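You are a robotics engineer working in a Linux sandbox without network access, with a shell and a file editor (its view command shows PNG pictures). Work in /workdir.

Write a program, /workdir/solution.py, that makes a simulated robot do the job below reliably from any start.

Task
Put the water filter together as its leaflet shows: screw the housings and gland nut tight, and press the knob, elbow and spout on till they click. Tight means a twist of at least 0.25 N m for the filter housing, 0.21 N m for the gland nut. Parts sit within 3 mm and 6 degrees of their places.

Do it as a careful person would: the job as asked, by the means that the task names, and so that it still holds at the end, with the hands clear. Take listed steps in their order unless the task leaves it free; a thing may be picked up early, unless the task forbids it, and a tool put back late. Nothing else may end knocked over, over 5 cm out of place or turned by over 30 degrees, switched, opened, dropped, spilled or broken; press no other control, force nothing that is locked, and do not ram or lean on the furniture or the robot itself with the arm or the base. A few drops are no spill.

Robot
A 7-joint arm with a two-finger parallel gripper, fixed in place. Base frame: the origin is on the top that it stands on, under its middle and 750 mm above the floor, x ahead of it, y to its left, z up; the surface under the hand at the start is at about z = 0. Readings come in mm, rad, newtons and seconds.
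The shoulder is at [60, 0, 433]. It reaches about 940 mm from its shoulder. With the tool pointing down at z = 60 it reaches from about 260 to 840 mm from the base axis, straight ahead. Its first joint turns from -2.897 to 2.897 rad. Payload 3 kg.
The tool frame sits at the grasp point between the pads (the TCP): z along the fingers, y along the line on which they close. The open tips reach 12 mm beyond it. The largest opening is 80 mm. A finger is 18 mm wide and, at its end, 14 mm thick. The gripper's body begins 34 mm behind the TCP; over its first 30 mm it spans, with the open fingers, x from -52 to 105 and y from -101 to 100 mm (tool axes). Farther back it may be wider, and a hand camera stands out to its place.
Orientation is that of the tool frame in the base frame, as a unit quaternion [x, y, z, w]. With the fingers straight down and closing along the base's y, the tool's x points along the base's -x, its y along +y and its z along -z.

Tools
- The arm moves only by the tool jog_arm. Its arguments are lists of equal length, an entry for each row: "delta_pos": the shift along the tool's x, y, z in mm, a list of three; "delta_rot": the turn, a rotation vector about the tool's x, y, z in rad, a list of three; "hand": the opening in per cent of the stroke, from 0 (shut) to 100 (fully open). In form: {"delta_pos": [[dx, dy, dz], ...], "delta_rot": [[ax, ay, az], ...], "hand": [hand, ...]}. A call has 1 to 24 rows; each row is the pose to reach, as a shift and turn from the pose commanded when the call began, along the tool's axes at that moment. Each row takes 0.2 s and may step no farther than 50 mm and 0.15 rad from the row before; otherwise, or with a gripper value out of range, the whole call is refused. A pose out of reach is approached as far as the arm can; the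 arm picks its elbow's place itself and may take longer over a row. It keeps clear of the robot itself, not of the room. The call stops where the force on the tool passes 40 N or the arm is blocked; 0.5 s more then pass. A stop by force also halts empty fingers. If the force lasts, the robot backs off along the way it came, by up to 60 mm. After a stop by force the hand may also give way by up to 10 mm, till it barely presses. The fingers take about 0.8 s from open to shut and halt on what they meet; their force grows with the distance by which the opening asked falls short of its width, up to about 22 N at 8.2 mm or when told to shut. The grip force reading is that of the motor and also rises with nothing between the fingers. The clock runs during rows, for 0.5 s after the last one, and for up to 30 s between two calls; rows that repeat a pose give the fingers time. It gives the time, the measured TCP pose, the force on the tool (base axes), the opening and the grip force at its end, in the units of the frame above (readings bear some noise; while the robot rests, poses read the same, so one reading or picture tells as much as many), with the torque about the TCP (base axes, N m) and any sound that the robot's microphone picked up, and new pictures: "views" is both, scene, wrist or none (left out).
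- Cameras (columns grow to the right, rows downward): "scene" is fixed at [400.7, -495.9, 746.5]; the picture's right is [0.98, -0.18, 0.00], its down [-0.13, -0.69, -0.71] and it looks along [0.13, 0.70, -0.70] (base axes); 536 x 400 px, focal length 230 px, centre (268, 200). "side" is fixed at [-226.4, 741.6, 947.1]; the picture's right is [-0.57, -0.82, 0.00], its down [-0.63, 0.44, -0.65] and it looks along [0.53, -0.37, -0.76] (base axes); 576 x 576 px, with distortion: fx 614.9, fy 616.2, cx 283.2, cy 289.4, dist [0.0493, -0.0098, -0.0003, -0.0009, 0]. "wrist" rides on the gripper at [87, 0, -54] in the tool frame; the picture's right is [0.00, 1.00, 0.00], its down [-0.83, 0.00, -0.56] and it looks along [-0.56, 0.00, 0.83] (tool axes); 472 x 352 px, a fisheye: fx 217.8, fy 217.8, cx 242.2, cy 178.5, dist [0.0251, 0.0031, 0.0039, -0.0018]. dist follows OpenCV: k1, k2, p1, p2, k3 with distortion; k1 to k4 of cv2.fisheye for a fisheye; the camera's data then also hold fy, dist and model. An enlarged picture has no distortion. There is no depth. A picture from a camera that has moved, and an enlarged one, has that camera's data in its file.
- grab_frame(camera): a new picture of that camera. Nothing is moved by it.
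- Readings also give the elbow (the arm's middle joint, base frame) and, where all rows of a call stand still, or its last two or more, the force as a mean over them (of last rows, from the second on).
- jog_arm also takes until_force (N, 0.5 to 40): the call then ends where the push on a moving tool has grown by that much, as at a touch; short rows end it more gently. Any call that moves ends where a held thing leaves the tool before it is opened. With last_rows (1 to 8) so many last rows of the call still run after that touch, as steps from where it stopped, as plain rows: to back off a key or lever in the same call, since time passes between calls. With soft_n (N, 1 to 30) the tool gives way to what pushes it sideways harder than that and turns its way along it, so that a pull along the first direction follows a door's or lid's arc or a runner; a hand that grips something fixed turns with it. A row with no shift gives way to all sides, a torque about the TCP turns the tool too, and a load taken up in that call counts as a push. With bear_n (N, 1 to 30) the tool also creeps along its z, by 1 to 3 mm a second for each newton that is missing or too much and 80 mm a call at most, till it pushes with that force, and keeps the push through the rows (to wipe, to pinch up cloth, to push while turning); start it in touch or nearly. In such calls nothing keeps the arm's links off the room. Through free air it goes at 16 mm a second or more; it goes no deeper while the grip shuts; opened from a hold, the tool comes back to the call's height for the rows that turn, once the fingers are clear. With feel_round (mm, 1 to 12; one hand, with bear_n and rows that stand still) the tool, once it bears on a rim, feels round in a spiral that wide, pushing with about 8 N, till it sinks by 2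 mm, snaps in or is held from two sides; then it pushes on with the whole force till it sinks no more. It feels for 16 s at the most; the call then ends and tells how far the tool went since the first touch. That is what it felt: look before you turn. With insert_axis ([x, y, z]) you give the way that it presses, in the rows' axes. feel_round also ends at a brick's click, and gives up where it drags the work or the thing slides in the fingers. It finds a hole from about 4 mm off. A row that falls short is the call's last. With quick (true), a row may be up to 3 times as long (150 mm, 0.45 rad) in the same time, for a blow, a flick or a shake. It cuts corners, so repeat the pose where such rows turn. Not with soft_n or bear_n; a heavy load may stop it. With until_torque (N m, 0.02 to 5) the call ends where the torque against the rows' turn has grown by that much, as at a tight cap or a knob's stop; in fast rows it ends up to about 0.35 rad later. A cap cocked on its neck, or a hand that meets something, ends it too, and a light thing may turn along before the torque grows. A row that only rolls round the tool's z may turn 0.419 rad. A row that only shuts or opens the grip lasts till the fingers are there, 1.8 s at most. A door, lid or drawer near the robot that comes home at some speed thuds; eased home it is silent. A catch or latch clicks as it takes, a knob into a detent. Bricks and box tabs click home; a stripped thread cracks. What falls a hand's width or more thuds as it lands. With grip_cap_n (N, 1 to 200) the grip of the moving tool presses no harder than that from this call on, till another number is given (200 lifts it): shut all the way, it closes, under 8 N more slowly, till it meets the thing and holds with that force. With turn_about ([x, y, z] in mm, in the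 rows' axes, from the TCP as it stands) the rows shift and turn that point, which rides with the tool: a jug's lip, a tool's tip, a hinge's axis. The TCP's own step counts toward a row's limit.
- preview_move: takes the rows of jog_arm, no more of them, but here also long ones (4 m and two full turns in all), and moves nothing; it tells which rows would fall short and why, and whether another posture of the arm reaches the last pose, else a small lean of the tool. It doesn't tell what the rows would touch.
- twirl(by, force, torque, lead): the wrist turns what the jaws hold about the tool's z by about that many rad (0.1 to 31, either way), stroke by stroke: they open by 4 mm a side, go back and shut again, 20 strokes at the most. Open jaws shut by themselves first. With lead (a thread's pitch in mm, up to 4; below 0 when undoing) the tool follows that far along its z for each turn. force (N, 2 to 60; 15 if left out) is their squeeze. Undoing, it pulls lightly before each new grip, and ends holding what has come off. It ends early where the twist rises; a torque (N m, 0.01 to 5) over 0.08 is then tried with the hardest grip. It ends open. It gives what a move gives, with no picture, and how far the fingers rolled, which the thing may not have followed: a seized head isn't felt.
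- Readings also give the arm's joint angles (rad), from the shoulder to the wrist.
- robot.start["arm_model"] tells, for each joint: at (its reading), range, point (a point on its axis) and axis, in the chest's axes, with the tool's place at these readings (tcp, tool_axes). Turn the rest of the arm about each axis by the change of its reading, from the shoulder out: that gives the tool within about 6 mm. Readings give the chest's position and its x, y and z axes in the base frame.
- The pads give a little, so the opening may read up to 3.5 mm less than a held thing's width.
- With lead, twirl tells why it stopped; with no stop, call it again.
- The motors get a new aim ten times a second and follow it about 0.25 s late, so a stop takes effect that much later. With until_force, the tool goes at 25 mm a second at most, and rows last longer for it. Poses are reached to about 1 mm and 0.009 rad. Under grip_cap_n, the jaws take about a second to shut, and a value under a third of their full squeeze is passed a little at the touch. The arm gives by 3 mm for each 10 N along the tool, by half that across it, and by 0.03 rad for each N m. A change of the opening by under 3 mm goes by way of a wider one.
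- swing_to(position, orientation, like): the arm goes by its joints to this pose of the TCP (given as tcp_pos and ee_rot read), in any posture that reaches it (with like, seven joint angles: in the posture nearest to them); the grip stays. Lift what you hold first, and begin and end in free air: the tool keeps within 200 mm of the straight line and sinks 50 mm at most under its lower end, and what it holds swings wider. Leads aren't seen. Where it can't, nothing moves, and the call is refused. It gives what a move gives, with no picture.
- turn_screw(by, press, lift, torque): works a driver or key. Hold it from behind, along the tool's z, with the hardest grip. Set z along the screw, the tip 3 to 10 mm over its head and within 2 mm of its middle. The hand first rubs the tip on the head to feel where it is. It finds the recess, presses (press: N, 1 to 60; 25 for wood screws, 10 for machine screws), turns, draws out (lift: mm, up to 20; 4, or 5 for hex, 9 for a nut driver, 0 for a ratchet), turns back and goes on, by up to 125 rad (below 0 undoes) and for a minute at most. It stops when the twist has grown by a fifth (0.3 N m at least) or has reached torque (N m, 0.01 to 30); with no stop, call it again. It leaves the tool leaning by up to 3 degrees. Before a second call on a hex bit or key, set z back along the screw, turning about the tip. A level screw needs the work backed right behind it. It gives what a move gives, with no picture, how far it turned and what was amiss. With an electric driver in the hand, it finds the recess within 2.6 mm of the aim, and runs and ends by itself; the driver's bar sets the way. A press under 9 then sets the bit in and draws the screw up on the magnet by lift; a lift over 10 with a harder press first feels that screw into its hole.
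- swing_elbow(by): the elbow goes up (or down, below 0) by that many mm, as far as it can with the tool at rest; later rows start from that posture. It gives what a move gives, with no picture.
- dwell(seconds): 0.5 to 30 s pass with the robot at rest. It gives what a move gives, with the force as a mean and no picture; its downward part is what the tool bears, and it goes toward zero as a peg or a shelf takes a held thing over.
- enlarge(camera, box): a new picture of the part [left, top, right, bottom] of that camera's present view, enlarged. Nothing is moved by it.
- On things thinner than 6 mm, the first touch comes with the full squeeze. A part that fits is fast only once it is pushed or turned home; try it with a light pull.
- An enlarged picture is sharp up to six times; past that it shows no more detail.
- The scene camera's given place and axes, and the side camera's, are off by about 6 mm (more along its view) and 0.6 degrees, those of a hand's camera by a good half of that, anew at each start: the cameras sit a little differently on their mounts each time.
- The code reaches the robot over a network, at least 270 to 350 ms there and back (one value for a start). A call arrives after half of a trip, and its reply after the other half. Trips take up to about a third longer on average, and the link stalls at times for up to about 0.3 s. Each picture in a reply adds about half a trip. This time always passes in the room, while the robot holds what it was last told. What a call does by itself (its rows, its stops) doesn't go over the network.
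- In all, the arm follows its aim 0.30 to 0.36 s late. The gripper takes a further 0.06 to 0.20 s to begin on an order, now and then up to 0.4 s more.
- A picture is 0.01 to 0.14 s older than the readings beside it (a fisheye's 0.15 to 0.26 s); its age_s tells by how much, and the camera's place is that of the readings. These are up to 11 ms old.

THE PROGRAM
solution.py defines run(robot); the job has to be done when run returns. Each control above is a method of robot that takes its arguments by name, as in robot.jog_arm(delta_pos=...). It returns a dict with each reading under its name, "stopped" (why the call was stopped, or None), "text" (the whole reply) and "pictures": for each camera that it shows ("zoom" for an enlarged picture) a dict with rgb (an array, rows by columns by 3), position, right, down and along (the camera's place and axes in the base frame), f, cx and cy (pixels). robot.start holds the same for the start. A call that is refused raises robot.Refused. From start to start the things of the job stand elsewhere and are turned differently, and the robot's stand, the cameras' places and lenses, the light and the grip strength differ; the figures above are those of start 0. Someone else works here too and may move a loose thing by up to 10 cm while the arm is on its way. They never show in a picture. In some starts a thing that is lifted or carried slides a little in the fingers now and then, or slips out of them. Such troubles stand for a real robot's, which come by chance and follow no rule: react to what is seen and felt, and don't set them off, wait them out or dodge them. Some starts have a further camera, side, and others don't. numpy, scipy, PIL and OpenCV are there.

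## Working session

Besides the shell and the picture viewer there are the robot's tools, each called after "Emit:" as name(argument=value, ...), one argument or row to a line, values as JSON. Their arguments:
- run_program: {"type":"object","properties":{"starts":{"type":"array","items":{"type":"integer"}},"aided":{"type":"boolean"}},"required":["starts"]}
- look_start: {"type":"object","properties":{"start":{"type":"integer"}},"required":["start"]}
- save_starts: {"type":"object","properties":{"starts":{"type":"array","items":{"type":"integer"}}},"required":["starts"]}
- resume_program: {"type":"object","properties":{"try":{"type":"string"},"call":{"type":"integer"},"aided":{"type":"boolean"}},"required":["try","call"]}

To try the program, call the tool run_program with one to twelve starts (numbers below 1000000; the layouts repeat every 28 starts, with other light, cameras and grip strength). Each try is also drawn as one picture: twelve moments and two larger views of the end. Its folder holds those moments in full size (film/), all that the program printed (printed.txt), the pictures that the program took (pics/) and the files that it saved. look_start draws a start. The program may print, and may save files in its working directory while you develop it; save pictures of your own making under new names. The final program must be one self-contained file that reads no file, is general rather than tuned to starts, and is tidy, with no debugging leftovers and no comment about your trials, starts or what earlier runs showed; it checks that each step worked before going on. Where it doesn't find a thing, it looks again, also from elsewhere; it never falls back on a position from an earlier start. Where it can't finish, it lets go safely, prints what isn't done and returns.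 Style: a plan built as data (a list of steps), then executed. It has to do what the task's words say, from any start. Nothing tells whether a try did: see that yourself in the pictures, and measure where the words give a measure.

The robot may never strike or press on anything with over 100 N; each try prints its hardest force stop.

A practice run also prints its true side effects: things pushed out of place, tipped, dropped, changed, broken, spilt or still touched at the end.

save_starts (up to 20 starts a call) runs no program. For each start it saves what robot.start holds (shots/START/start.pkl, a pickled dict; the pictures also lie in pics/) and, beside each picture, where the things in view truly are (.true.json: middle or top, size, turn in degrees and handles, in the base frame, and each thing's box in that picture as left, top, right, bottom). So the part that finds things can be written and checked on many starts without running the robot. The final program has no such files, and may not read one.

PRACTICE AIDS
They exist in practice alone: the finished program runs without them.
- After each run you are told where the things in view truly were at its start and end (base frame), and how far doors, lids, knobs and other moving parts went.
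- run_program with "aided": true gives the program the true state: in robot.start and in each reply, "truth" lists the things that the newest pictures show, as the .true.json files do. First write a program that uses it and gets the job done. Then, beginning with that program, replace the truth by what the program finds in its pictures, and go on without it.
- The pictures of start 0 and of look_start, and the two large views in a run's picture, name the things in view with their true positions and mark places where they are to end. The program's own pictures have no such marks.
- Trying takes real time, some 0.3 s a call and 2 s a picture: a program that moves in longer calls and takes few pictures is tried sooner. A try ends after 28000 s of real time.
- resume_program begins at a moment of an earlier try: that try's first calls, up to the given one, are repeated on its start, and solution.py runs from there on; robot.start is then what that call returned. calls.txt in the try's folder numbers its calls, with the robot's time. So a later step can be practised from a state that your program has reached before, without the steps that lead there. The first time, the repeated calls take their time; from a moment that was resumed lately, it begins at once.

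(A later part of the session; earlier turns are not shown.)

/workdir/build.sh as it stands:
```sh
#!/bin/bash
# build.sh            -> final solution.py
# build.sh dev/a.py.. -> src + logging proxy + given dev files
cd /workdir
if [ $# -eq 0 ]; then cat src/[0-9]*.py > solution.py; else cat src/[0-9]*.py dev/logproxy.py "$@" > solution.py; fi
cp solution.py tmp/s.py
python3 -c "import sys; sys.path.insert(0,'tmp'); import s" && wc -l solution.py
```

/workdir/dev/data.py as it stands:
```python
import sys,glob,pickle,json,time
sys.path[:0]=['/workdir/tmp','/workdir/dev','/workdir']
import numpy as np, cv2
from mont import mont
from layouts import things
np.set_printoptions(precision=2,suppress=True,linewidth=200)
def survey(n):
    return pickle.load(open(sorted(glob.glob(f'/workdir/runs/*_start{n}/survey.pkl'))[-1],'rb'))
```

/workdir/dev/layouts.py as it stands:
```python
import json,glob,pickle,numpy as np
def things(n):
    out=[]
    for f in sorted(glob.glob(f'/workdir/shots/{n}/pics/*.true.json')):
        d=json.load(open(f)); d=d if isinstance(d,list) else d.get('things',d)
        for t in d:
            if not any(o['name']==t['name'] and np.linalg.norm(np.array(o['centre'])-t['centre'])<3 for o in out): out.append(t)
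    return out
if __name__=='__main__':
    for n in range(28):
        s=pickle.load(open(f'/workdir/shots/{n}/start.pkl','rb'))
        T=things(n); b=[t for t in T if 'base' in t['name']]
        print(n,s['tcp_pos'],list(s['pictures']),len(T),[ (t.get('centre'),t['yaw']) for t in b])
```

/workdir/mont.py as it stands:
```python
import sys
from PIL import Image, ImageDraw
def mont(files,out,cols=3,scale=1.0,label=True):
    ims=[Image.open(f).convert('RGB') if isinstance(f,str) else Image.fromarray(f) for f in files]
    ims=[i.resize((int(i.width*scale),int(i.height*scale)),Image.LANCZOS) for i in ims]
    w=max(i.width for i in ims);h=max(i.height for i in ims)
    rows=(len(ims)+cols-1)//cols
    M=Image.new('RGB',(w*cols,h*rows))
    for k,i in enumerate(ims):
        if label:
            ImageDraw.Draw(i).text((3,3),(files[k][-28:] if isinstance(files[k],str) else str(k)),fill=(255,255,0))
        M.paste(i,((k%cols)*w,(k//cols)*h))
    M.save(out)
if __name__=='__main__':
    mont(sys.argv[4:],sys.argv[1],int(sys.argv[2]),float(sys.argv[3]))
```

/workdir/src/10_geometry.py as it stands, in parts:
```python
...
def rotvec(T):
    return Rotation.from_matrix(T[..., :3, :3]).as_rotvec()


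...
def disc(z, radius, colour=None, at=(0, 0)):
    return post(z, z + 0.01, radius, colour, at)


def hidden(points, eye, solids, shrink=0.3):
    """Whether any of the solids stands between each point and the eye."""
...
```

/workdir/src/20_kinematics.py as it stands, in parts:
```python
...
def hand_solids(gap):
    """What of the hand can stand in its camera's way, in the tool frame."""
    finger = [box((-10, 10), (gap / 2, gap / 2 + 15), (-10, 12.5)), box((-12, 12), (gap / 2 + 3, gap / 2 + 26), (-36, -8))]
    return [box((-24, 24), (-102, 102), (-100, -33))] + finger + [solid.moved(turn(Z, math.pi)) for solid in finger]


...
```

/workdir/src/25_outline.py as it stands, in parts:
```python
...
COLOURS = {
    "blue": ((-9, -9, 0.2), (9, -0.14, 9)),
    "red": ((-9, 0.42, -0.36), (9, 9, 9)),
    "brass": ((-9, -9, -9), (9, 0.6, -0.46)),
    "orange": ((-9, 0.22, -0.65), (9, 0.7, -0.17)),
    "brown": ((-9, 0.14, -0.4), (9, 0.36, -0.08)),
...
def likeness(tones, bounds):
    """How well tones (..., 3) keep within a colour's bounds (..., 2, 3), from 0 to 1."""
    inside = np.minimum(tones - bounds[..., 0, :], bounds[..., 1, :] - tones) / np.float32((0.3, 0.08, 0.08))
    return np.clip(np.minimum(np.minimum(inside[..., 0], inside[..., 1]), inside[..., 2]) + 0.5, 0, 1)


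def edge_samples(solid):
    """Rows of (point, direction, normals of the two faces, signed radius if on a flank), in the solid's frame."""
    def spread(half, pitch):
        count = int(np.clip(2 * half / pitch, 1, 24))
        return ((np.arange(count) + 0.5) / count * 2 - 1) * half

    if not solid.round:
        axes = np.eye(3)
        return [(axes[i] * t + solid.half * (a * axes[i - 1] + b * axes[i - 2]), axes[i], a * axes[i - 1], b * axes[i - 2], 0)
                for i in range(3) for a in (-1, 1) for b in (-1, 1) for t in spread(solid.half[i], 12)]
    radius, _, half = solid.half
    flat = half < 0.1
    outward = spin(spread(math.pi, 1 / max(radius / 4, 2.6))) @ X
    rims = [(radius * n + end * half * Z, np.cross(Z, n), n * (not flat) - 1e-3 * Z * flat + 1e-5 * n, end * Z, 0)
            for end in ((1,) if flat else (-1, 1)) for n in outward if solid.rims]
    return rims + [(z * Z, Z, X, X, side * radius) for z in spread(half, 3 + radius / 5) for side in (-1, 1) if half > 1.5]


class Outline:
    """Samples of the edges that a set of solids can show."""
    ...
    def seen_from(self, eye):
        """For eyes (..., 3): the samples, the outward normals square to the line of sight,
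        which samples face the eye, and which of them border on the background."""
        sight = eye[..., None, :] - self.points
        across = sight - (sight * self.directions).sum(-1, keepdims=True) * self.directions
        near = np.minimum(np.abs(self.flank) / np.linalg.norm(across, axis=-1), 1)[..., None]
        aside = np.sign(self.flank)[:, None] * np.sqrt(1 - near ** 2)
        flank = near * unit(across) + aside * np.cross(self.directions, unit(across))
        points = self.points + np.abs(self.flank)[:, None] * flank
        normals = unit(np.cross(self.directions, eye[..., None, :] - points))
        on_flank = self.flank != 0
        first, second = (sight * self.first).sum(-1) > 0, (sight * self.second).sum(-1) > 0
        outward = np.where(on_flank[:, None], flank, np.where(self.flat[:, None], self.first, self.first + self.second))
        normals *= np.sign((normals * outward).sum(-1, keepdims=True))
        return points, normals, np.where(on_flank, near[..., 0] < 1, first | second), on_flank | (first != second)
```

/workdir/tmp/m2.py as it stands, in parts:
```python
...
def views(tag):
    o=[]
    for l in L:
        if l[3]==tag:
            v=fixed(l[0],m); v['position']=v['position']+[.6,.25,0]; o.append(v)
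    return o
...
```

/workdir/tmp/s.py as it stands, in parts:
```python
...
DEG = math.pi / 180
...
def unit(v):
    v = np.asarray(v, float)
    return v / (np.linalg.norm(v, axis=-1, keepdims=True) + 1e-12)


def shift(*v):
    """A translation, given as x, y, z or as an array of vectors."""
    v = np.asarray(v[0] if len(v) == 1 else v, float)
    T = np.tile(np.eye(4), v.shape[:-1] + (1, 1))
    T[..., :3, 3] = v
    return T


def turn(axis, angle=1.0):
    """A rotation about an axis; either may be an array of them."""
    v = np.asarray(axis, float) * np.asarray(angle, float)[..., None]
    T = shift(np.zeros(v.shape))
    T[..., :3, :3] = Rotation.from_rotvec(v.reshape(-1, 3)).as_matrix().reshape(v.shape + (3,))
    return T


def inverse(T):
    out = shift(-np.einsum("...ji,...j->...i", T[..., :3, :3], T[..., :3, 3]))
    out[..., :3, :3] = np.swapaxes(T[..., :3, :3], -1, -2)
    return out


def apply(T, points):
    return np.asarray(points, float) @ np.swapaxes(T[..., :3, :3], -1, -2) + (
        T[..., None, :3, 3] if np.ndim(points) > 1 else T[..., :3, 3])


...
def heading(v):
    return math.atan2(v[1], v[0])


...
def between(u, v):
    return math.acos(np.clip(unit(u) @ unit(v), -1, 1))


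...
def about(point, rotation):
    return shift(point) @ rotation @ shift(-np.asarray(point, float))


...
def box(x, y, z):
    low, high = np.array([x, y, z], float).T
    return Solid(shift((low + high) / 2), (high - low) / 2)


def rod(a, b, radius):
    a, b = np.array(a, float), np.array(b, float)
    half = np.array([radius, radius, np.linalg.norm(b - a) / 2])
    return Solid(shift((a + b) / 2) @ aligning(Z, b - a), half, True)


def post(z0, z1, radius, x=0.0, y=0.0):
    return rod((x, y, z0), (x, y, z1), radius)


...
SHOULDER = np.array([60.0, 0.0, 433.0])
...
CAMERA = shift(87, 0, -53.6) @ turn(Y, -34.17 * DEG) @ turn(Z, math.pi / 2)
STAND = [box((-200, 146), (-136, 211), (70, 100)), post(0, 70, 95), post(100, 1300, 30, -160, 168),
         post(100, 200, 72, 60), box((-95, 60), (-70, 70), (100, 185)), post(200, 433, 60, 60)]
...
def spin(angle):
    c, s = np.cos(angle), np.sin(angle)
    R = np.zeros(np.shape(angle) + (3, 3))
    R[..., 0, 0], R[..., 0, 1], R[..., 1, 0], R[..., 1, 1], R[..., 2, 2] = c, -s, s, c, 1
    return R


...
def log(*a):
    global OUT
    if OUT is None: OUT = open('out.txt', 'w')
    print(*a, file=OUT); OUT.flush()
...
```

```bash
cd /workdir; python3 - <<'EOF'
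s=open('src/25_outline.py').read()
s=s.replace('''    flat = half < 0.1
    outward = spin(spread(math.pi, 1 / max(radius / 4, 2.6))) @ X
    rims = [(radius * n + end * half * Z, np.cross(Z, n), n * (not flat) - 1e-3 * Z * flat + 1e-5 * n, end * Z, 0)
            for end in ((1,) if flat else (-1, 1)) for n in outward if solid.rims]
''','''    rims = [(radius * n + end * half * Z, np.cross(Z, n), n, end * min(half / 4, 1) * Z, 0)
            for end in ((-1, 1) if half > 0.1 else (1,)) for n in spin(spread(math.pi, min(4 / radius, 0.39))) @ X if solid.rims]
''')
s=s.replace("np.where(self.flat[:, None], self.first, self.first + self.second))","self.first + self.second)")
open('src/25_outline.py','w').write(s)
EOF
cat > src/30_parts.py <<'EOF'


# ---------------------------------------------------------------- the kit and the room

@dataclass(eq=False)
class Kind:
    """A kind of thing, with its foot at the origin and z up, as it sits when it is on."""
    solids: list          # the room that it takes up
    shape: list           # its edges and colours
    marks: list           # the solids of the shape that show as spots of colour
    rests: np.ndarray     # how it can rest on a level surface
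    holds: list = None
    symmetric: bool = True

    def __post_init__(self):
        self.outline = Outline(self.shape)
        self.balls = np.concatenate([fill(solid) for solid in self.solids])
        self.middle = (self.balls[:, :3].min(0) + self.balls[:, :3].max(0)) / 2


def fill(solid):
    """Spheres (x, y, z, radius) that roughly fill a solid."""
    radius, _, half = solid.half
    r = min(radius, half, 9.0)
    count = 1 if radius - r < 0.5 else 12
    ring = [((radius - r) * math.cos(a), (radius - r) * math.sin(a)) for a in np.arange(count) * math.tau / count]
    centres = [(x, y, z) for x, y in ring for z in np.linspace(r - half, half - r, int((half - r) / r + 1.9))]
    return np.column_stack([apply(solid.pose, centres), np.full(len(centres), r)])


def headings(count):
    return turn(Z, np.arange(count) * math.tau / count)


def lying(height, sides=(1,)):
    """Poses on the side, with the axis at that height, in all headings."""
    return np.concatenate([headings(20) @ shift(0, 0, height) @ turn(X, side * math.pi / 2) for side in sides])


def standing_or_lying(radius):
    return np.concatenate([headings(1), lying(radius)])


def cartridge(colour):
    shape = [post(81, 85, 17.7, "grey"), post(4, 81, 16.8, colour), post(0, 4, 17.7), disc(85, 5.3)]
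    return Kind([post(0, 85, 17.7)], shape, [0, 1], standing_or_lying(17.7))


def spout():
    arc = [(32.4 * (1 - math.cos(a)), 0, 115.85 + 32.4 * math.sin(a)) for a in np.linspace(0, math.pi, 13)]
    line = [(0, 0, 0), *arc, (64.8, 0, 87)]
    shape = [rod(a, b, 5, "grey", rims=False) for a, b in zip(line, line[1:])]
    coarse = [line[0], *arc[::3], line[-1]]
    return Kind([rod(a, b, 6) for a, b in zip(coarse, coarse[1:])], shape, [7], lying(5, (-1, 1)), symmetric=False)


RING = Kind([post(0, 4, 27.5)], [post(0, 4, 27.5, "red"), disc(4, 22.5)], [0], headings(1))
HOUSING = Kind([post(0, 120, 27.6)],
               [post(105, 115.6, 27.3, "blue"), disc(120, 23.5, "blue"), post(19, 105, 26.4), post(0, 19, 27.6, "blue")],
               [0], standing_or_lying(27.6))
SPINDLE = Kind([post(0, 18, 7), post(18, 44, 3.5)], [post(0, 18, 7, "brass"), post(18, 44, 3.5, "brass")],
               [0], standing_or_lying(7))
NUT = Kind([post(0, 14, 15.5)], [disc(14, 15.3, "grey"), post(0, 14, 15.3), disc(14, 4)], [0], standing_or_lying(15.5))
KNOB = Kind([post(0, 19, 14)], [post(0, 15.5, 14, "blue"), disc(19, 11.2, "blue")], [0], standing_or_lying(14))
ELBOW_SOLIDS = [post(16.5, 40, 8, "grey"), post(0, 16.5, 5, "grey"), rod((0, 0, 30.5), (22.6, 0, 30.5), 7.5, "grey"),
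                rod((22.6, 0, 30.5), (25, 0, 30.5), 5.9, "blue")]
ELBOW = Kind(ELBOW_SOLIDS, ELBOW_SOLIDS, [0], lying(8, (-1, 1)), symmetric=False)
SPOUT = spout()

BASE_TOP = 32.0
BOSSES = [(-100.0, 0.0), (-18.0, 0.0), (64.0, 0.0)]
INLET, VALVE, OUTLET = (-162.0, 0.0), (140.0, -26.0), (140.0, 30.0)
BASE_SOLIDS = ([post(48.5, 64, 5.3, "blue", at) for at in BOSSES]
               + [post(32, 47, 9.75, "blue", INLET), box((-185, 185), (-55, 55), (0, BASE_TOP), "grey"),
                  post(32, 50.5, 10.7, "grey", VALVE), post(32, 50.5, 9.6, "grey", OUTLET)]
               + [post(32, 48.5, 22, "grey", at) for at in BOSSES])
BASE = Kind(BASE_SOLIDS, BASE_SOLIDS, [0, 1], headings(72), symmetric=False)

RING_STANDS, ELBOW_HOLDER, SPOUT_HOLDER = [(-80, -82), (0, -82), (80, -82)], (-60, 83), (75, 83)
BOARD_SOLIDS = [box((-115, 115), (-117.5, 117.5), (0, 10), "brown"), post(10, 26, 11, "brown", ELBOW_HOLDER),
                post(10, 18, 13.9, "brown", (-74, 3.5)), post(10, 44, 13, "brown", SPOUT_HOLDER)]
BOARD = Kind(BOARD_SOLIDS + [post(10, 18, 24, at=at) for at in RING_STANDS],
             [post(18, 22, 27.5, "red", at) for at in RING_STANDS] + BOARD_SOLIDS + [disc(26, 5.3, at=ELBOW_HOLDER)],
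             [0, 1], headings(72), symmetric=False)

LEAFLET_FACE = shift(0, -96, 0) @ turn(X, -35 * DEG)
LEAFLET = Kind([box((-212, 212), (-2, 130), (0, 324)).moved(LEAFLET_FACE)],
               [box((-210, 210), (0, 3), (0, 321), "grey").moved(LEAFLET_FACE)], [], headings(1), symmetric=False)
TABLE = box((-2000, 2000), (-2000, 2000), (-100, 0))
WALL = box((-2000, 2000), (420, 600), (0, 2000))


@dataclass(eq=False)
class Thing:
    name: str
    kind: Kind
    pose: np.ndarray = None

    def solids(self):
        return [] if self.pose is None else [solid.moved(self.pose) for solid in self.kind.solids]
EOF
cat > src/35_vision.py <<'EOF'


# ---------------------------------------------------------------- finding things in pictures

@dataclass
class Lens:
    """What all pictures of the hand camera share: its place on the tool and the tone of white."""
    mount: np.ndarray
    white: np.ndarray


class View:
    """An enlarged picture of the hand camera."""

    def __init__(self, picture, lens, tool, gap):
        logs = np.log(cv2.GaussianBlur(picture["rgb"].astype(np.float32), (0, 0), 0.8) + 8)
        red, green, blue = cv2.split(logs)
        brightness = (red + green + blue) / 3
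        self.tones = cv2.merge([brightness - np.float32(np.percentile(brightness[::4, ::4], 75)), red - green, blue - green])
        self.f, self.centre = picture["f"], np.array([picture["cx"], picture["cy"]]) - 0.5
        self.lens, self.tool = lens, tool
        self.hand = [solid.moved(tool) for solid in hand_solids(gap)]

    @property
    def pose(self):
        return self.tool @ self.lens.mount

    @property
    def eye(self):
        return self.pose[:3, 3]

    def project(self, points):
        """The pixels of points, and how many mm a pixel spans there."""
        pose = self.pose
        local = (points - pose[:3, 3]) @ pose[:3, :3]
        depth = np.maximum(local[..., 2], 1e-3)
        return local[..., :2] / depth[..., None] * self.f + self.centre, depth / self.f

    def shows(self, points, margin=3):
        pixels = self.project(points)[0]
        return ((pixels > margin) & (pixels < np.array(self.tones.shape[1::-1]) - 1 - margin)).all(-1)

    def read(self, points):
        """The tones at points (..., n, 3)."""
        pixels = self.project(points)[0].astype(np.float32)
        tones = cv2.remap(self.tones, pixels.reshape(-1, *pixels.shape[-2:]), None, cv2.INTER_LINEAR,
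                          borderMode=cv2.BORDER_REPLICATE)
        return tones.reshape(points.shape) - self.lens.white

    def spots(self, colour, radius):
        """Round spots of a colour and of about that radius in mm, as (strength, direction)."""
        small = likeness(self.tones[::2, ::2] - self.lens.white, np.float32(COLOURS[colour]))
        size = radius * self.f / self.eye[2] / 2
        contrast = cv2.GaussianBlur(small, (0, 0), 0.6 * size) - 0.8 * cv2.GaussianBlur(small, (0, 0), 1.7 * size)
        peaks = (contrast > 0.06) & (contrast == cv2.dilate(contrast, np.ones((int(size) * 2 + 1,) * 2)))
        return [(contrast[v, u], self.pose[:3, :3] @ [*((np.array([u, v]) * 2 - self.centre) / self.f), 1])
                for v, u in np.argwhere(peaks)]

    def samples(self, outline, poses):
        """An outline at poses (..., 4, 4), in the room's frame."""
        points, normals, facing, border = outline.seen_from(apply(inverse(poses), self.eye))
        return apply(poses, points), normals @ np.swapaxes(poses[..., :3, :3], -1, -2), facing, border

    def colour_match(self, outline, points, normals, border):
        """For each sample: has the picture the right colour inside of it, and another one outside?"""
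        inset = normals * outline.inset[:, None]
        inner, outer = (likeness(self.read(points + side * inset), outline.bounds) for side in (-1, 1))
        return inner - 0.5 * outer * border

    def visible(self, outline, pose, others):
        points, _, facing, _ = self.samples(outline, pose)
        if not (facing & self.shows(points)).any():
            return facing & False
        own = hidden(apply(inverse(pose), points), apply(inverse(pose), self.eye), outline.solids)
        covered = hidden(points + 3 * unit(self.eye - points), self.eye, others + self.hand, -1.0)
        return facing & self.shows(points) & ~own & ~covered

    def edges(self, points, normals, reach):
        """For each sample the strongest edge near it: how far out along the normal, how strong, and a pixel's size."""
        pixel = self.project(points)[1]
        step, marks = np.maximum(reach / 10, 0.6 * pixel), np.arange(-14, 15)
        tones = self.read(points[:, None] + (step[:, None] * marks)[..., None] * normals[:, None]) * (0.4, 1, 1)
        slope = np.linalg.norm(tones[:, 4:] - tones[:, :-4] + 2 * (tones[:, 3:-1] - tones[:, 1:-3]), axis=-1) / 2
        peak = (slope[:, 1:-1] >= slope[:, :-2]) & (slope[:, 1:-1] >= slope[:, 2:])
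        nearness = np.exp(-(step[:, None] * marks[3:-3] / np.maximum(reach, 2 * pixel[:, None])) ** 2)
        best = np.argmax(peak * np.sqrt(slope[:, 1:-1]) * nearness, axis=1)
        before, at, after = (slope[np.arange(len(best)), best + k] for k in range(3))
        finer = np.clip(0.5 * (before - after) / np.minimum(before - 2 * at + after, -1e-6), -1, 1)
        return (marks[3:-3][best] + finer) * step, at, pixel


def rough_scores(kind, poses, views):
    """How well the colours in the pictures suit the thing at each of the poses."""
    total, count = 0.0, 8.0
    for view in views:
        points, normals, facing, border = view.samples(kind.outline, poses)
        counted = facing & kind.outline.coloured & view.shows(points)
        total = total + (view.colour_match(kind.outline, points, normals, border) * counted).sum(-1)
        count = count + counted.sum(-1)
    return total / count


def score(kind, pose, views, others):
    """How well edges and colours bear out the pose, from 0 to 1."""
    edged, matched = [np.zeros(6)], [np.zeros(3)]
    for view in views:
        seen = view.visible(kind.outline, pose, others)
        if seen.any():
            points, normals, _, border = view.samples(kind.outline, pose)
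            offset, strength, pixel = view.edges(points[seen], normals[seen], 1.5)
            edged.append(np.minimum(strength / 0.12, 1) * np.exp(-(offset / np.hypot(0.9, 1.2 * pixel)) ** 2))
            matched.append(view.colour_match(kind.outline, points, normals, border)[seen & kind.outline.coloured])
    return math.sqrt(np.concatenate(edged).mean() * max(np.concatenate(matched).mean(), 0))


ON_THE_LEVEL = (50, 50, 1e-3, 1e-5, 1e-5, 1)
ANY_WAY = (50, 50, 10, 0.4, 0.4, 1)
KNOWN_MOUNT = (1e-3,) * 3 + (1e-6,) * 3


def fit(kind, pose, views, others, slack=ON_THE_LEVEL, reach=6.0, axes=np.eye(4), mount_slack=KNOWN_MOUNT):
    """Move a pose till the outline lies on the pictures' edges. `slack` tells how far it may shift
    along and turn about the `axes`; with `mount_slack` the camera's mount is set right as well."""
    seen = [(view, view.visible(kind.outline, pose, others)) for view in views]
    seen = [(view, mask) for view, mask in seen if mask.sum() > 4]
    prior, moved, R = np.diag(1 / np.square([*slack, *mount_slack])), np.zeros(12), axes[:3, :3]
    for span in np.geomspace(reach, 1.0, 6) if seen else ():
        middle, rows = apply(pose, kind.middle), []
        for view, mask in seen:
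            points, normals = (column[mask] for column in view.samples(kind.outline, pose)[:2])
            offset, strength, pixel = view.edges(points, normals, span)
            camera = view.pose[:3, :3]
            rows.append(np.column_stack([
                normals @ R, np.cross(points - middle, normals) @ R, -normals @ camera,
                -np.cross(points - view.eye, normals) @ camera, offset, np.minimum(strength / 0.15, 1), pixel]))
        rows = np.concatenate(rows)
        J, (offset, strength, pixel), step = rows[:, :12], rows[:, 12:].T, np.zeros(12)
        for spread in (1.0, 0.6, 0.4):
            outlier = (offset - J @ step) / np.hypot(spread * span, 0.7 * pixel)
            weight = strength / (1 + outlier ** 2) ** 2 / (0.6 ** 2 + (2 * pixel) ** 2)
            step = np.linalg.solve(J.T * weight @ J + prior, J.T * weight @ offset - prior @ moved)
        moved += step
        pose = shift(R @ step[:3]) @ about(middle, turn(R @ step[3:6])) @ pose
        views[0].lens.mount = views[0].lens.mount @ shift(step[6:9]) @ turn(step[9:])
    return pose


def guesses(kind, views, others, levels, within):
    """Rough poses of the thing, best first: one for each spot of its colours that no other thing accounts for."""
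    found = []
    for mark in (kind.shape[k] for k in kind.marks):
        offsets, radius = apply(kind.rests, mark.pose[:3, 3]), mark.half[0]
        spots = [(strength, ray, view) for view in views for strength, ray in view.spots(mark.colour, radius)]
        tried = 0
        for _, ray, view in sorted(spots, key=lambda spot: -spot[0]):
            def at(height):
                return view.eye + ray * ((height - view.eye[2]) / min(ray[2], -0.1))[..., None]

            top = at(offsets[:, 2].max() + 10)
            if not within(top) or hidden(top, view.eye, others + view.hand, -2.0):
                continue
            poses = np.concatenate([shift(at(offsets[:, 2] + level) - offsets) @ kind.rests for level in levels(top)])
            scores = rough_scores(kind, poses, [view])
            poses = poses[np.argsort(-scores)[:3]]
            poses = (shift(NUDGES * min(0.4 * radius, 4))[:, None] @ poses).reshape(-1, 4, 4)
            scores = rough_scores(kind, poses, [other for other in views if other.shows(top, -30)])
            found.append((scores.max(), poses[scores.argmax()]))
            tried += 1
            if tried == 24:
                break
    distinct = []
    for _, pose in sorted(found, key=lambda pair: -pair[0]):
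        if all(np.linalg.norm(apply(pose, kind.middle) - apply(other, kind.middle)) > 12 for other in distinct):
            distinct.append(pose)
    return distinct


NUDGES = np.array([(x, y, 0) for x in (-1, 0, 1) for y in (-1, 0, 1)])
EOF
mv src/35_vision.py src/45_vision.py; ./build.sh
cat >> dev/data.py <<'EOF'
from s import *
def views_of(d, tags=('inner','outer')):
    lens=Lens(CAMERA.copy(),np.zeros(3,np.float32)); V=[]
    for v in d['views']:
        if v['tag'] in tags: w=View(v['pic'],lens,v['pose'],80); w.rgb=v['pic']['rgb']; w.tag=v['tag']; V.append(w)
    return lens,V
def draw(view,items,others=[],scale=2,crop=None):
    im=cv2.resize(view.rgb,None,fx=scale,fy=scale,interpolation=cv2.INTER_CUBIC)
    for kind,pose in items:
        P=view.samples(kind.outline,pose)[0][view.visible(kind.outline,pose,others)]
        for u in (view.project(P)[0]+.5)*scale: im[int(u[1]):int(u[1])+2,int(u[0]):int(u[0])+2]=(255,0,255)
    if crop:
        u=((view.project(apply(items[0][1],items[0][0].middle))[0]+.5)*scale).astype(int); im=np.pad(im,((crop,crop),(crop,crop),(0,0))); u=np.clip(u,0,472*scale)
        im=im[u[1]:u[1]+2*crop,u[0]:u[0]+2*crop]
    return im
def show(T): return f'({T[0,3]:.1f},{T[1,3]:.1f},{T[2,3]:.1f}) yaw {heading(T[:3,0])/DEG:.1f} tilt {between(T[:3,2],Z)/DEG:.0f}'
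EOF
cat > tmp/t.py <<'EOF'
import sys; sys.path.insert(0,'/workdir/dev')
from data import *
for n in range(12):
    d=survey(n); lens,V=views_of(d); t=time.time()
    G=guesses(BASE,V,STAND,lambda p:[0],lambda p:np.linalg.norm((p-SHOULDER)[:2])<850); t1=time.time()-t
    R=[]
    for g in G[:3]:
        p=fit(BASE,g,V,STAND,reach=10); R.append((score(BASE,p,V,STAND),p))
    print(n,len(G),round(t1,1),round(time.time()-t,1),[(round(s,2),show(p)) for s,p in R])
EOF
python3 tmp/t.py
```

```text
853 solution.py
0 24 2.5 2.9 [(0.6, '(264.5,264.4,0.0) yaw -90.0 tilt 0'), (0.5, '(264.6,300.2,0.0) yaw 90.0 tilt 0'), (0.42, '(264.5,218.5,0.0) yaw 90.0 tilt 0')]
1 25 2.2 2.5 [(0.56, '(284.4,215.2,0.0) yaw 0.1 tilt 0'), (0.46, '(248.6,215.0,0.0) yaw -179.8 tilt 0'), (0.38, '(331.0,215.3,0.0) yaw 179.9 tilt 0')]
2 35 2.3 2.7 [(0.55, '(228.4,-147.4,-0.0) yaw -135.5 tilt 0'), (0.43, '(254.2,-122.6,-0.0) yaw 44.3 tilt 0'), (0.38, '(195.6,-180.0,-0.0) yaw 44.5 tilt 0')]
3 22 2.3 2.7 [(0.64, '(410.2,-216.2,-0.0) yaw 179.6 tilt 0'), (0.53, '(446.0,-216.4,-0.0) yaw -0.3 tilt 0'), (0.47, '(364.1,-215.9,-0.0) yaw -0.3 tilt 0')]
4 25 2.5 2.9 [(0.54, '(301.0,-79.7,-0.0) yaw -135.3 tilt 0'), (0.41, '(327.4,-54.0,-0.0) yaw 45.0 tilt 0'), (0.37, '(267.8,-112.6,-0.0) yaw 44.2 tilt 0')]
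5 33 2.6 3.0 [(0.55, '(300.2,-72.6,0.0) yaw -134.9 tilt 0'), (0.42, '(325.4,-47.2,0.0) yaw 45.2 tilt 0'), (0.37, '(268.0,-105.0,0.0) yaw 45.2 tilt 0')]
6 30 2.6 3.0 [(0.48, '(298.9,-70.3,-0.0) yaw -135.1 tilt 0'), (0.32, '(241.7,-127.1,-0.0) yaw -135.1 tilt 0'), (0.32, '(356.6,-12.2,0.0) yaw -135.3 tilt 0')]
7 21 2.6 2.9 [(0.58, '(232.1,-150.3,-0.0) yaw -135.3 tilt 0'), (0.48, '(258.2,-124.7,-0.0) yaw 44.7 tilt 0'), (0.42, '(290.4,-92.8,-0.0) yaw -135.5 tilt 0')]
8 23 2.6 3.0 [(0.67, '(266.5,109.9,0.0) yaw -90.2 tilt 0'), (0.53, '(266.7,145.9,0.0) yaw 89.8 tilt 0'), (0.46, '(266.4,63.5,0.0) yaw 89.8 tilt 0')]
9 28 2.6 3.0 [(0.49, '(266.6,54.3,0.0) yaw -90.8 tilt 0'), (0.38, '(266.0,90.1,0.0) yaw 88.6 tilt 0'), (0.34, '(262.7,7.8,0.0) yaw 89.0 tilt 0')]
10 29 2.6 3.0 [(0.62, '(229.9,-144.5,0.0) yaw -134.9 tilt 0'), (0.5, '(255.3,-118.9,0.0) yaw 45.2 tilt 0'), (0.44, '(197.7,-176.9,0.0) yaw 45.1 tilt 0')]
11 27 2.6 3.0 [(0.6, '(265.9,-112.5,-0.0) yaw -135.1 tilt 0'), (0.46, '(291.7,-87.1,0.0) yaw 45.0 tilt 0'), (0.4, '(233.4,-145.2,-0.0) yaw 44.9 tilt 0')]
```

```bash
cd /workdir; cat > tmp/t.py <<'EOF'
import sys; sys.path.insert(0,'/workdir/dev')
from data import *
ims=[]; res={}
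for n in range(12):
    d=survey(n); lens,V=views_of(d); t=time.time()
    G=guesses(BASE,V,STAND,lambda p:[0],lambda p:np.linalg.norm((p-SHOULDER)[:2])<850)
    B=fit(BASE,G[0],V,STAND,reach=10)
    B=fit(BASE,B,V,STAND,reach=6,mount_slack=(4,4,8,.008,.008,.008)); B=fit(BASE,B,V,STAND,reach=3,mount_slack=(4,4,8,.008,.008,.008)); m=inverse(CAMERA)@lens.mount
    pts=apply(B,[(u,v,32) for u in range(-170,171,20) for v in (-42,42)])
    w=np.concatenate([v.read(pts[None])[0][v.shows(pts)&~hidden(pts,v.eye,STAND+v.hand)] for v in V]); lens.white=np.median(w,0)*np.float32((0,1,1))
    L=B@shift(np.array([(u,v,0) for u in range(-200,201,20) for v in range(200,380,12)]))[:,None]@turn(Z,np.arange(-16,17,4)*DEG); L=L.reshape(-1,4,4)
    t=time.time(); s=rough_scores(LEAFLET,L,[v for v in V if v.shows(apply(B,(0,260,100)),-150)]); l=L[s.argmax()]; t=time.time()-t
    l2=fit(LEAFLET,l,V,STAND,reach=16)
    print(n,show(B),round(score(BASE,B,V,STAND),2),m[:3,3],rotvec(m)*1000,lens.white,'|',round(t,1),round(s.max(),2),show(inverse(B)@l),show(inverse(B)@l2),show(l2),[(t['centre'],t['yaw']) for t in d['known'] if 'leaf' in t['name']])
    res[n]=(B,lens.mount,lens.white)
    if n in(0,8,4):
        for v in sorted(V,key=lambda v:-v.visible(LEAFLET.outline,l2,[]).sum())[:3]: ims.append(draw(v,[(LEAFLET,l2),(BASE,B)],scale=1))
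mont(ims,'tmp/a.png',3,1); pickle.dump(res,open('tmp/bases.pkl','wb'))
EOF
python3 tmp/t.py
```

```text
0 (266.2,259.5,0.0) yaw -90.1 tilt 0 0.74 [2.67 4.85 6.83] [ 5.83  2.18 -4.48] [ 0.   -0.04 -0.02] | 2.3 0.57 (-20.0,344.0,0.0) yaw -12.0 tilt 0 (-22.5,343.0,0.0) yaw -12.6 tilt 0 (609.2,281.3,0.0) yaw -102.8 tilt 0 [([538.0, 275.0, 133.0], -90.0)]
1 (291.8,215.2,0.0) yaw -0.1 tilt 0 0.69 [-0.14  0.98 -5.12] [12.04  8.82  2.53] [ 0.   -0.05 -0.01] | 2.0 0.58 (80.0,356.0,-0.0) yaw 0.0 tilt 0 (79.6,362.5,-0.0) yaw 0.4 tilt 0 (372.1,577.6,-0.0) yaw 0.3 tilt 0 [([373.0, 507.0, 133.0], -4.0)]
2 (230.6,-145.0,-0.0) yaw -134.9 tilt 0 0.7 [-0.17 -1.57 -4.83] [-1.7  -6.67 -2.22] [ 0.    0.06 -0.1 ] | 2.1 0.56 (20.0,344.0,-0.0) yaw -12.0 tilt 0 (21.9,342.6,-0.0) yaw -11.3 tilt 0 (457.8,-402.3,0.0) yaw -146.2 tilt 0 [([444.0, -365.0, 133.0], -137.0)]
3 (411.9,-216.5,-0.0) yaw 179.5 tilt 0 0.64 [-1.47 -1.39 -4.2 ] [-1.15  1.91  3.44] [ 0.   -0.02 -0.  ] | 1.7 0.56 (-160.0,356.0,-0.0) yaw -12.0 tilt 0 (-159.6,361.1,-0.0) yaw -12.5 tilt 0 (568.2,-579.0,0.0) yaw 166.9 tilt 0 [([363.0, -530.0, 133.0], -178.0)]
4 (301.5,-73.9,-0.0) yaw -134.8 tilt 0 0.71 [ 0.35  1.71 -8.94] [  2.49 -12.51  -3.88] [ 0.    0.01 -0.  ] | 2.3 0.58 (-100.0,356.0,0.0) yaw 4.0 tilt 0 (-97.4,353.5,-0.0) yaw 7.0 tilt 0 (620.9,-253.9,-0.0) yaw -127.8 tilt 0 [([568.0, -215.0, 133.0], -131.0)]
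5 (301.9,-73.9,0.0) yaw -134.6 tilt 0 0.66 [ 2.79  2.2  -0.64] [ 8.01 -4.74 -6.76] [ 0.   -0.03 -0.03] | 2.3 0.56 (-60.0,368.0,-0.0) yaw -8.0 tilt 0 (-61.3,365.9,0.0) yaw -8.5 tilt 0 (605.3,-287.4,0.0) yaw -143.2 tilt 0 [([526.0, -253.0, 133.0], -128.0)]
6 (301.1,-75.6,-0.0) yaw -135.1 tilt 0 0.72 [  2.42   1.86 -11.57] [ 9.17  3.68 -4.01] [ 0.    0.05 -0.09] | 2.4 0.56 (100.0,284.0,-0.0) yaw 0.0 tilt 0 (95.7,279.3,0.0) yaw -0.6 tilt 0 (430.7,-340.9,0.0) yaw -135.7 tilt 0 [([424.0, -337.0, 133.0], -134.0)]
7 (230.1,-145.3,-0.0) yaw -135.1 tilt 0 0.69 [0.15 2.49 3.71] [-5.26 -6.23 -1.88] [ 0.   -0.04  0.02] | 2.3 0.58 (60.0,308.0,-0.0) yaw -0.0 tilt 0 (63.5,308.3,0.0) yaw -0.2 tilt 0 (402.6,-408.6,0.0) yaw -135.3 tilt 0 [([397.0, -398.0, 133.0], -134.0)]
8 (265.2,110.5,0.0) yaw -89.9 tilt 0 0.68 [1.66 2.32 3.11] [ 1.5  -6.19 -4.31] [ 0.   -0.03  0.02] | 2.7 0.56 (40.0,320.0,0.0) yaw -8.0 tilt 0 (46.7,318.4,0.0) yaw -8.9 tilt 0 (583.7,64.5,-0.0) yaw -98.8 tilt 0 [([540.0, 81.0, 133.0], -90.0)]
9 (265.2,60.5,0.0) yaw -89.9 tilt 0 0.69 [-1.54 -0.08 -3.67] [ 2.77 -8.91  1.1 ] [ 0.   -0.03 -0.02] | 2.2 0.58 (0.0,296.0,0.0) yaw 0.0 tilt 0 (4.9,297.0,0.0) yaw -0.3 tilt 0 (562.2,55.9,0.0) yaw -90.2 tilt 0 [([552.0, 64.0, 133.0], -89.0)]
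10 (232.1,-145.4,0.0) yaw -134.8 tilt 0 0.64 [ 1.31 -0.32 -4.8 ] [ 4.91 -2.91 -2.77] [ 0.   -0.03  0.02] | 2.2 0.57 (-0.0,344.0,0.0) yaw 4.0 tilt 0 (-2.0,344.6,0.0) yaw 4.3 tilt 0 (478.1,-386.5,0.0) yaw -130.5 tilt 0 [([428.0, -356.0, 133.0], -132.0)]
11 (266.3,-109.6,-0.0) yaw -134.8 tilt 0 0.67 [-0.5   1.8  -0.44] [ 1.29 -4.03  0.86] [ 0.   -0.01 -0.  ] | 2.5 0.56 (60.0,332.0,0.0) yaw -16.0 tilt 0 (56.2,333.1,0.0) yaw -15.8 tilt 0 (462.8,-384.3,0.0) yaw -150.6 tilt 0 [([438.0, -355.0, 133.0], -141.0)]
```

View /workdir/tmp/a.png

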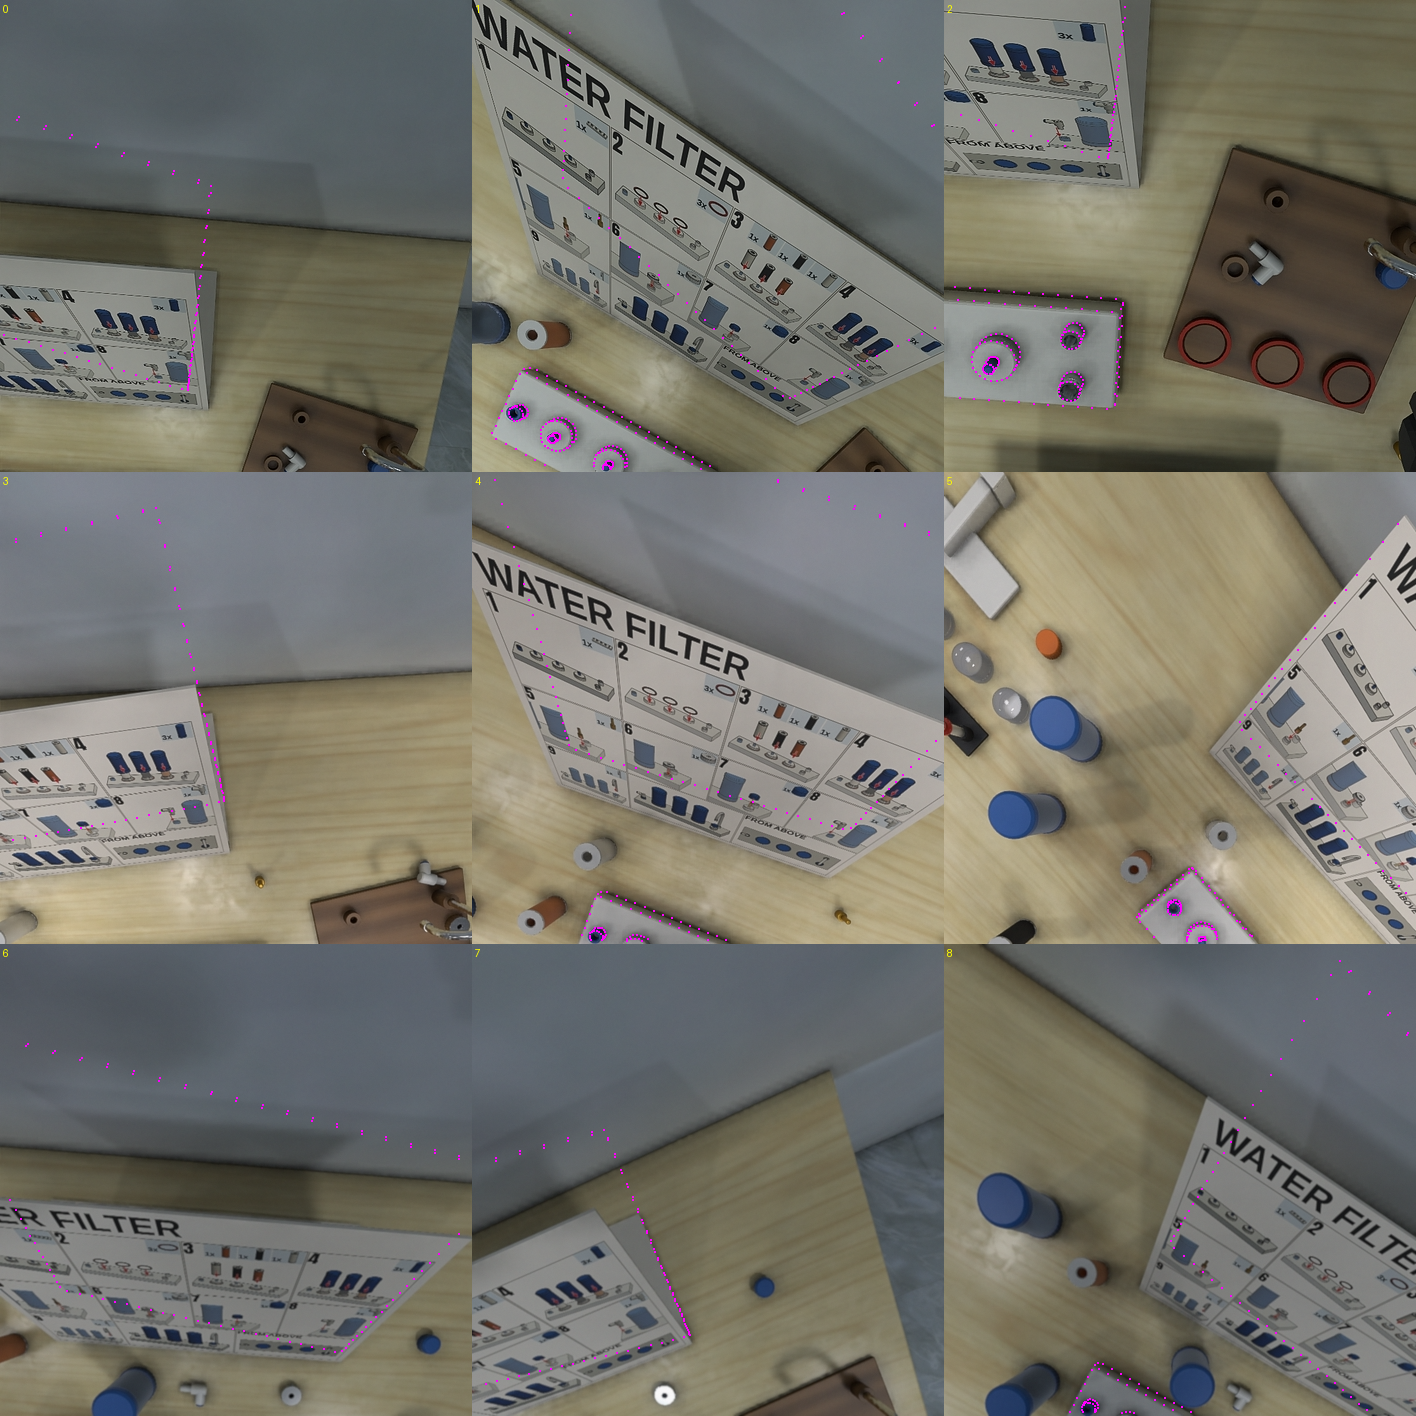

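```bash
cd /workdir; cat > tmp/t.py <<'EOF'
import sys; sys.path.insert(0,'/workdir/dev')
from data import *
ims=[]; res=pickle.load(open('tmp/bases.pkl','rb'))
for n in (0,8):
    d=survey(n); lens,V=views_of(d); B,lens.mount,lens.white=res[n]
    t=[t for t in d['known'] if 'leaf' in t['name']][0]; print(t); l=shift(*t['centre'][:2],0)@turn(Z,t['yaw']*DEG)
    print(rough_scores(LEAFLET,l[None],V))
    for v in sorted(V,key=lambda v:-v.visible(LEAFLET.outline,l,[]).sum())[:3]: ims.append(draw(v,[(LEAFLET,l)],scale=1))
mont(ims,'tmp/a.png',3,1)
EOF
python3 tmp/t.py
```

```text
{'name': 'water filter leaflet', 'centre': [538.0, 275.0, 133.0], 'size': [420.0, 193.0, 265.0], 'yaw': -90.0, 'tilt': 0, 'foot_top_z': [0.0, 265.0]}
[0.47]
{'name': 'water filter leaflet', 'centre': [540.0, 81.0, 133.0], 'size': [420.0, 193.0, 265.0], 'yaw': -90.0, 'tilt': 0, 'foot_top_z': [0.0, 265.0]}
[0.54]
```

View /workdir/tmp/a.png

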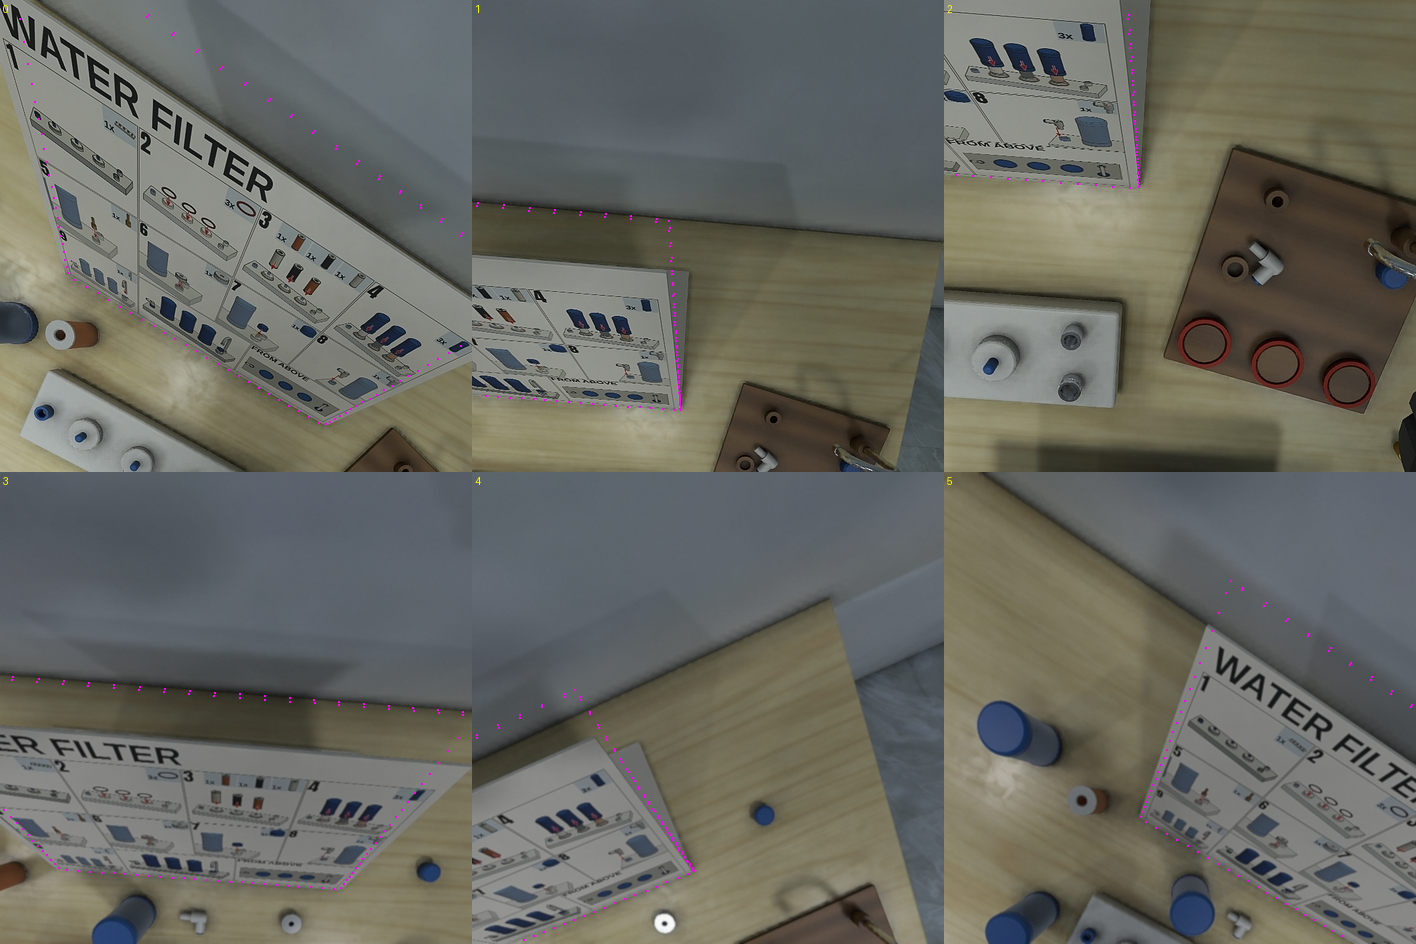

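```bash
cd /workdir; cat > tmp/t.py <<'EOF'
import sys; sys.path.insert(0,'/workdir/dev')
from data import *
ims=[]; res=pickle.load(open('tmp/bases.pkl','rb'))
for n in (0,8,4):
    d=survey(n); lens,V=views_of(d); B,lens.mount,lens.white=res[n]
    t=[t for t in d['known'] if 'leaf' in t['name']][0]; l=shift(*t['centre'][:2],0)@turn(Z,t['yaw']*DEG)
    R=[]
    for tilt in (18,20,22,24,25,26,28):
        F=shift(0,-96,0)@turn(X,-tilt*DEG); K=Kind(LEAFLET.solids,[box((-210,210),(0,3),(0,265/math.cos(tilt*DEG)),'grey').moved(F)],[],headings(1))
        p=fit(K,l,V,[],reach=5); R.append((round(score(K,p,V,[]),2),tilt,show(inverse(l)@p),K,p))
    print([r[:3] for r in R]); K,p=max(R,key=lambda r:r[0])[3:]
    if n!=4:
      for v in sorted(V,key=lambda v:-v.visible(K.outline,l,[]).sum())[:3]: ims.append(draw(v,[(K,p)],scale=1))
mont(ims,'tmp/a.png',3,1)
EOF
python3 tmp/t.py
```

```text
[(0.46, 18, '(2.4,2.4,0.0) yaw -0.4 tilt 0'), (0.44, 20, '(1.6,2.0,-0.0) yaw -0.5 tilt 0'), (0.42, 22, '(1.1,1.1,0.0) yaw 0.1 tilt 0'), (0.49, 24, '(4.2,2.5,0.0) yaw -1.0 tilt 0'), (0.55, 25, '(3.3,3.2,-0.0) yaw -0.8 tilt 0'), (0.55, 26, '(2.7,2.1,-0.0) yaw -0.7 tilt 0'), (0.59, 28, '(1.1,1.8,0.0) yaw -0.3 tilt 0')]
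[(0.45, 18, '(1.8,0.6,0.0) yaw -0.6 tilt 0'), (0.48, 20, '(1.3,-0.4,-0.0) yaw -0.3 tilt 0'), (0.48, 22, '(1.2,-0.1,0.0) yaw -0.3 tilt 0'), (0.49, 24, '(0.2,-0.1,0.0) yaw -0.2 tilt 0'), (0.51, 25, '(0.6,0.0,0.0) yaw -0.3 tilt 0'), (0.53, 26, '(0.9,0.5,0.0) yaw -0.4 tilt 0'), (0.58, 28, '(0.4,-0.3,0.0) yaw -0.3 tilt 0')]
[(0.48, 18, '(1.5,0.7,0.0) yaw -0.0 tilt 0'), (0.48, 20, '(1.8,0.4,-0.0) yaw -0.1 tilt 0'), (0.49, 22, '(1.1,0.7,0.0) yaw -0.0 tilt 0'), (0.53, 24, '(0.5,0.8,0.0) yaw -0.0 tilt 0'), (0.54, 25, '(0.3,0.8,0.0) yaw -0.0 tilt 0'), (0.57, 26, '(0.0,0.8,0.0) yaw -0.1 tilt 0'), (0.59, 28, '(-0.3,0.6,0.0) yaw -0.0 tilt 0')]
```

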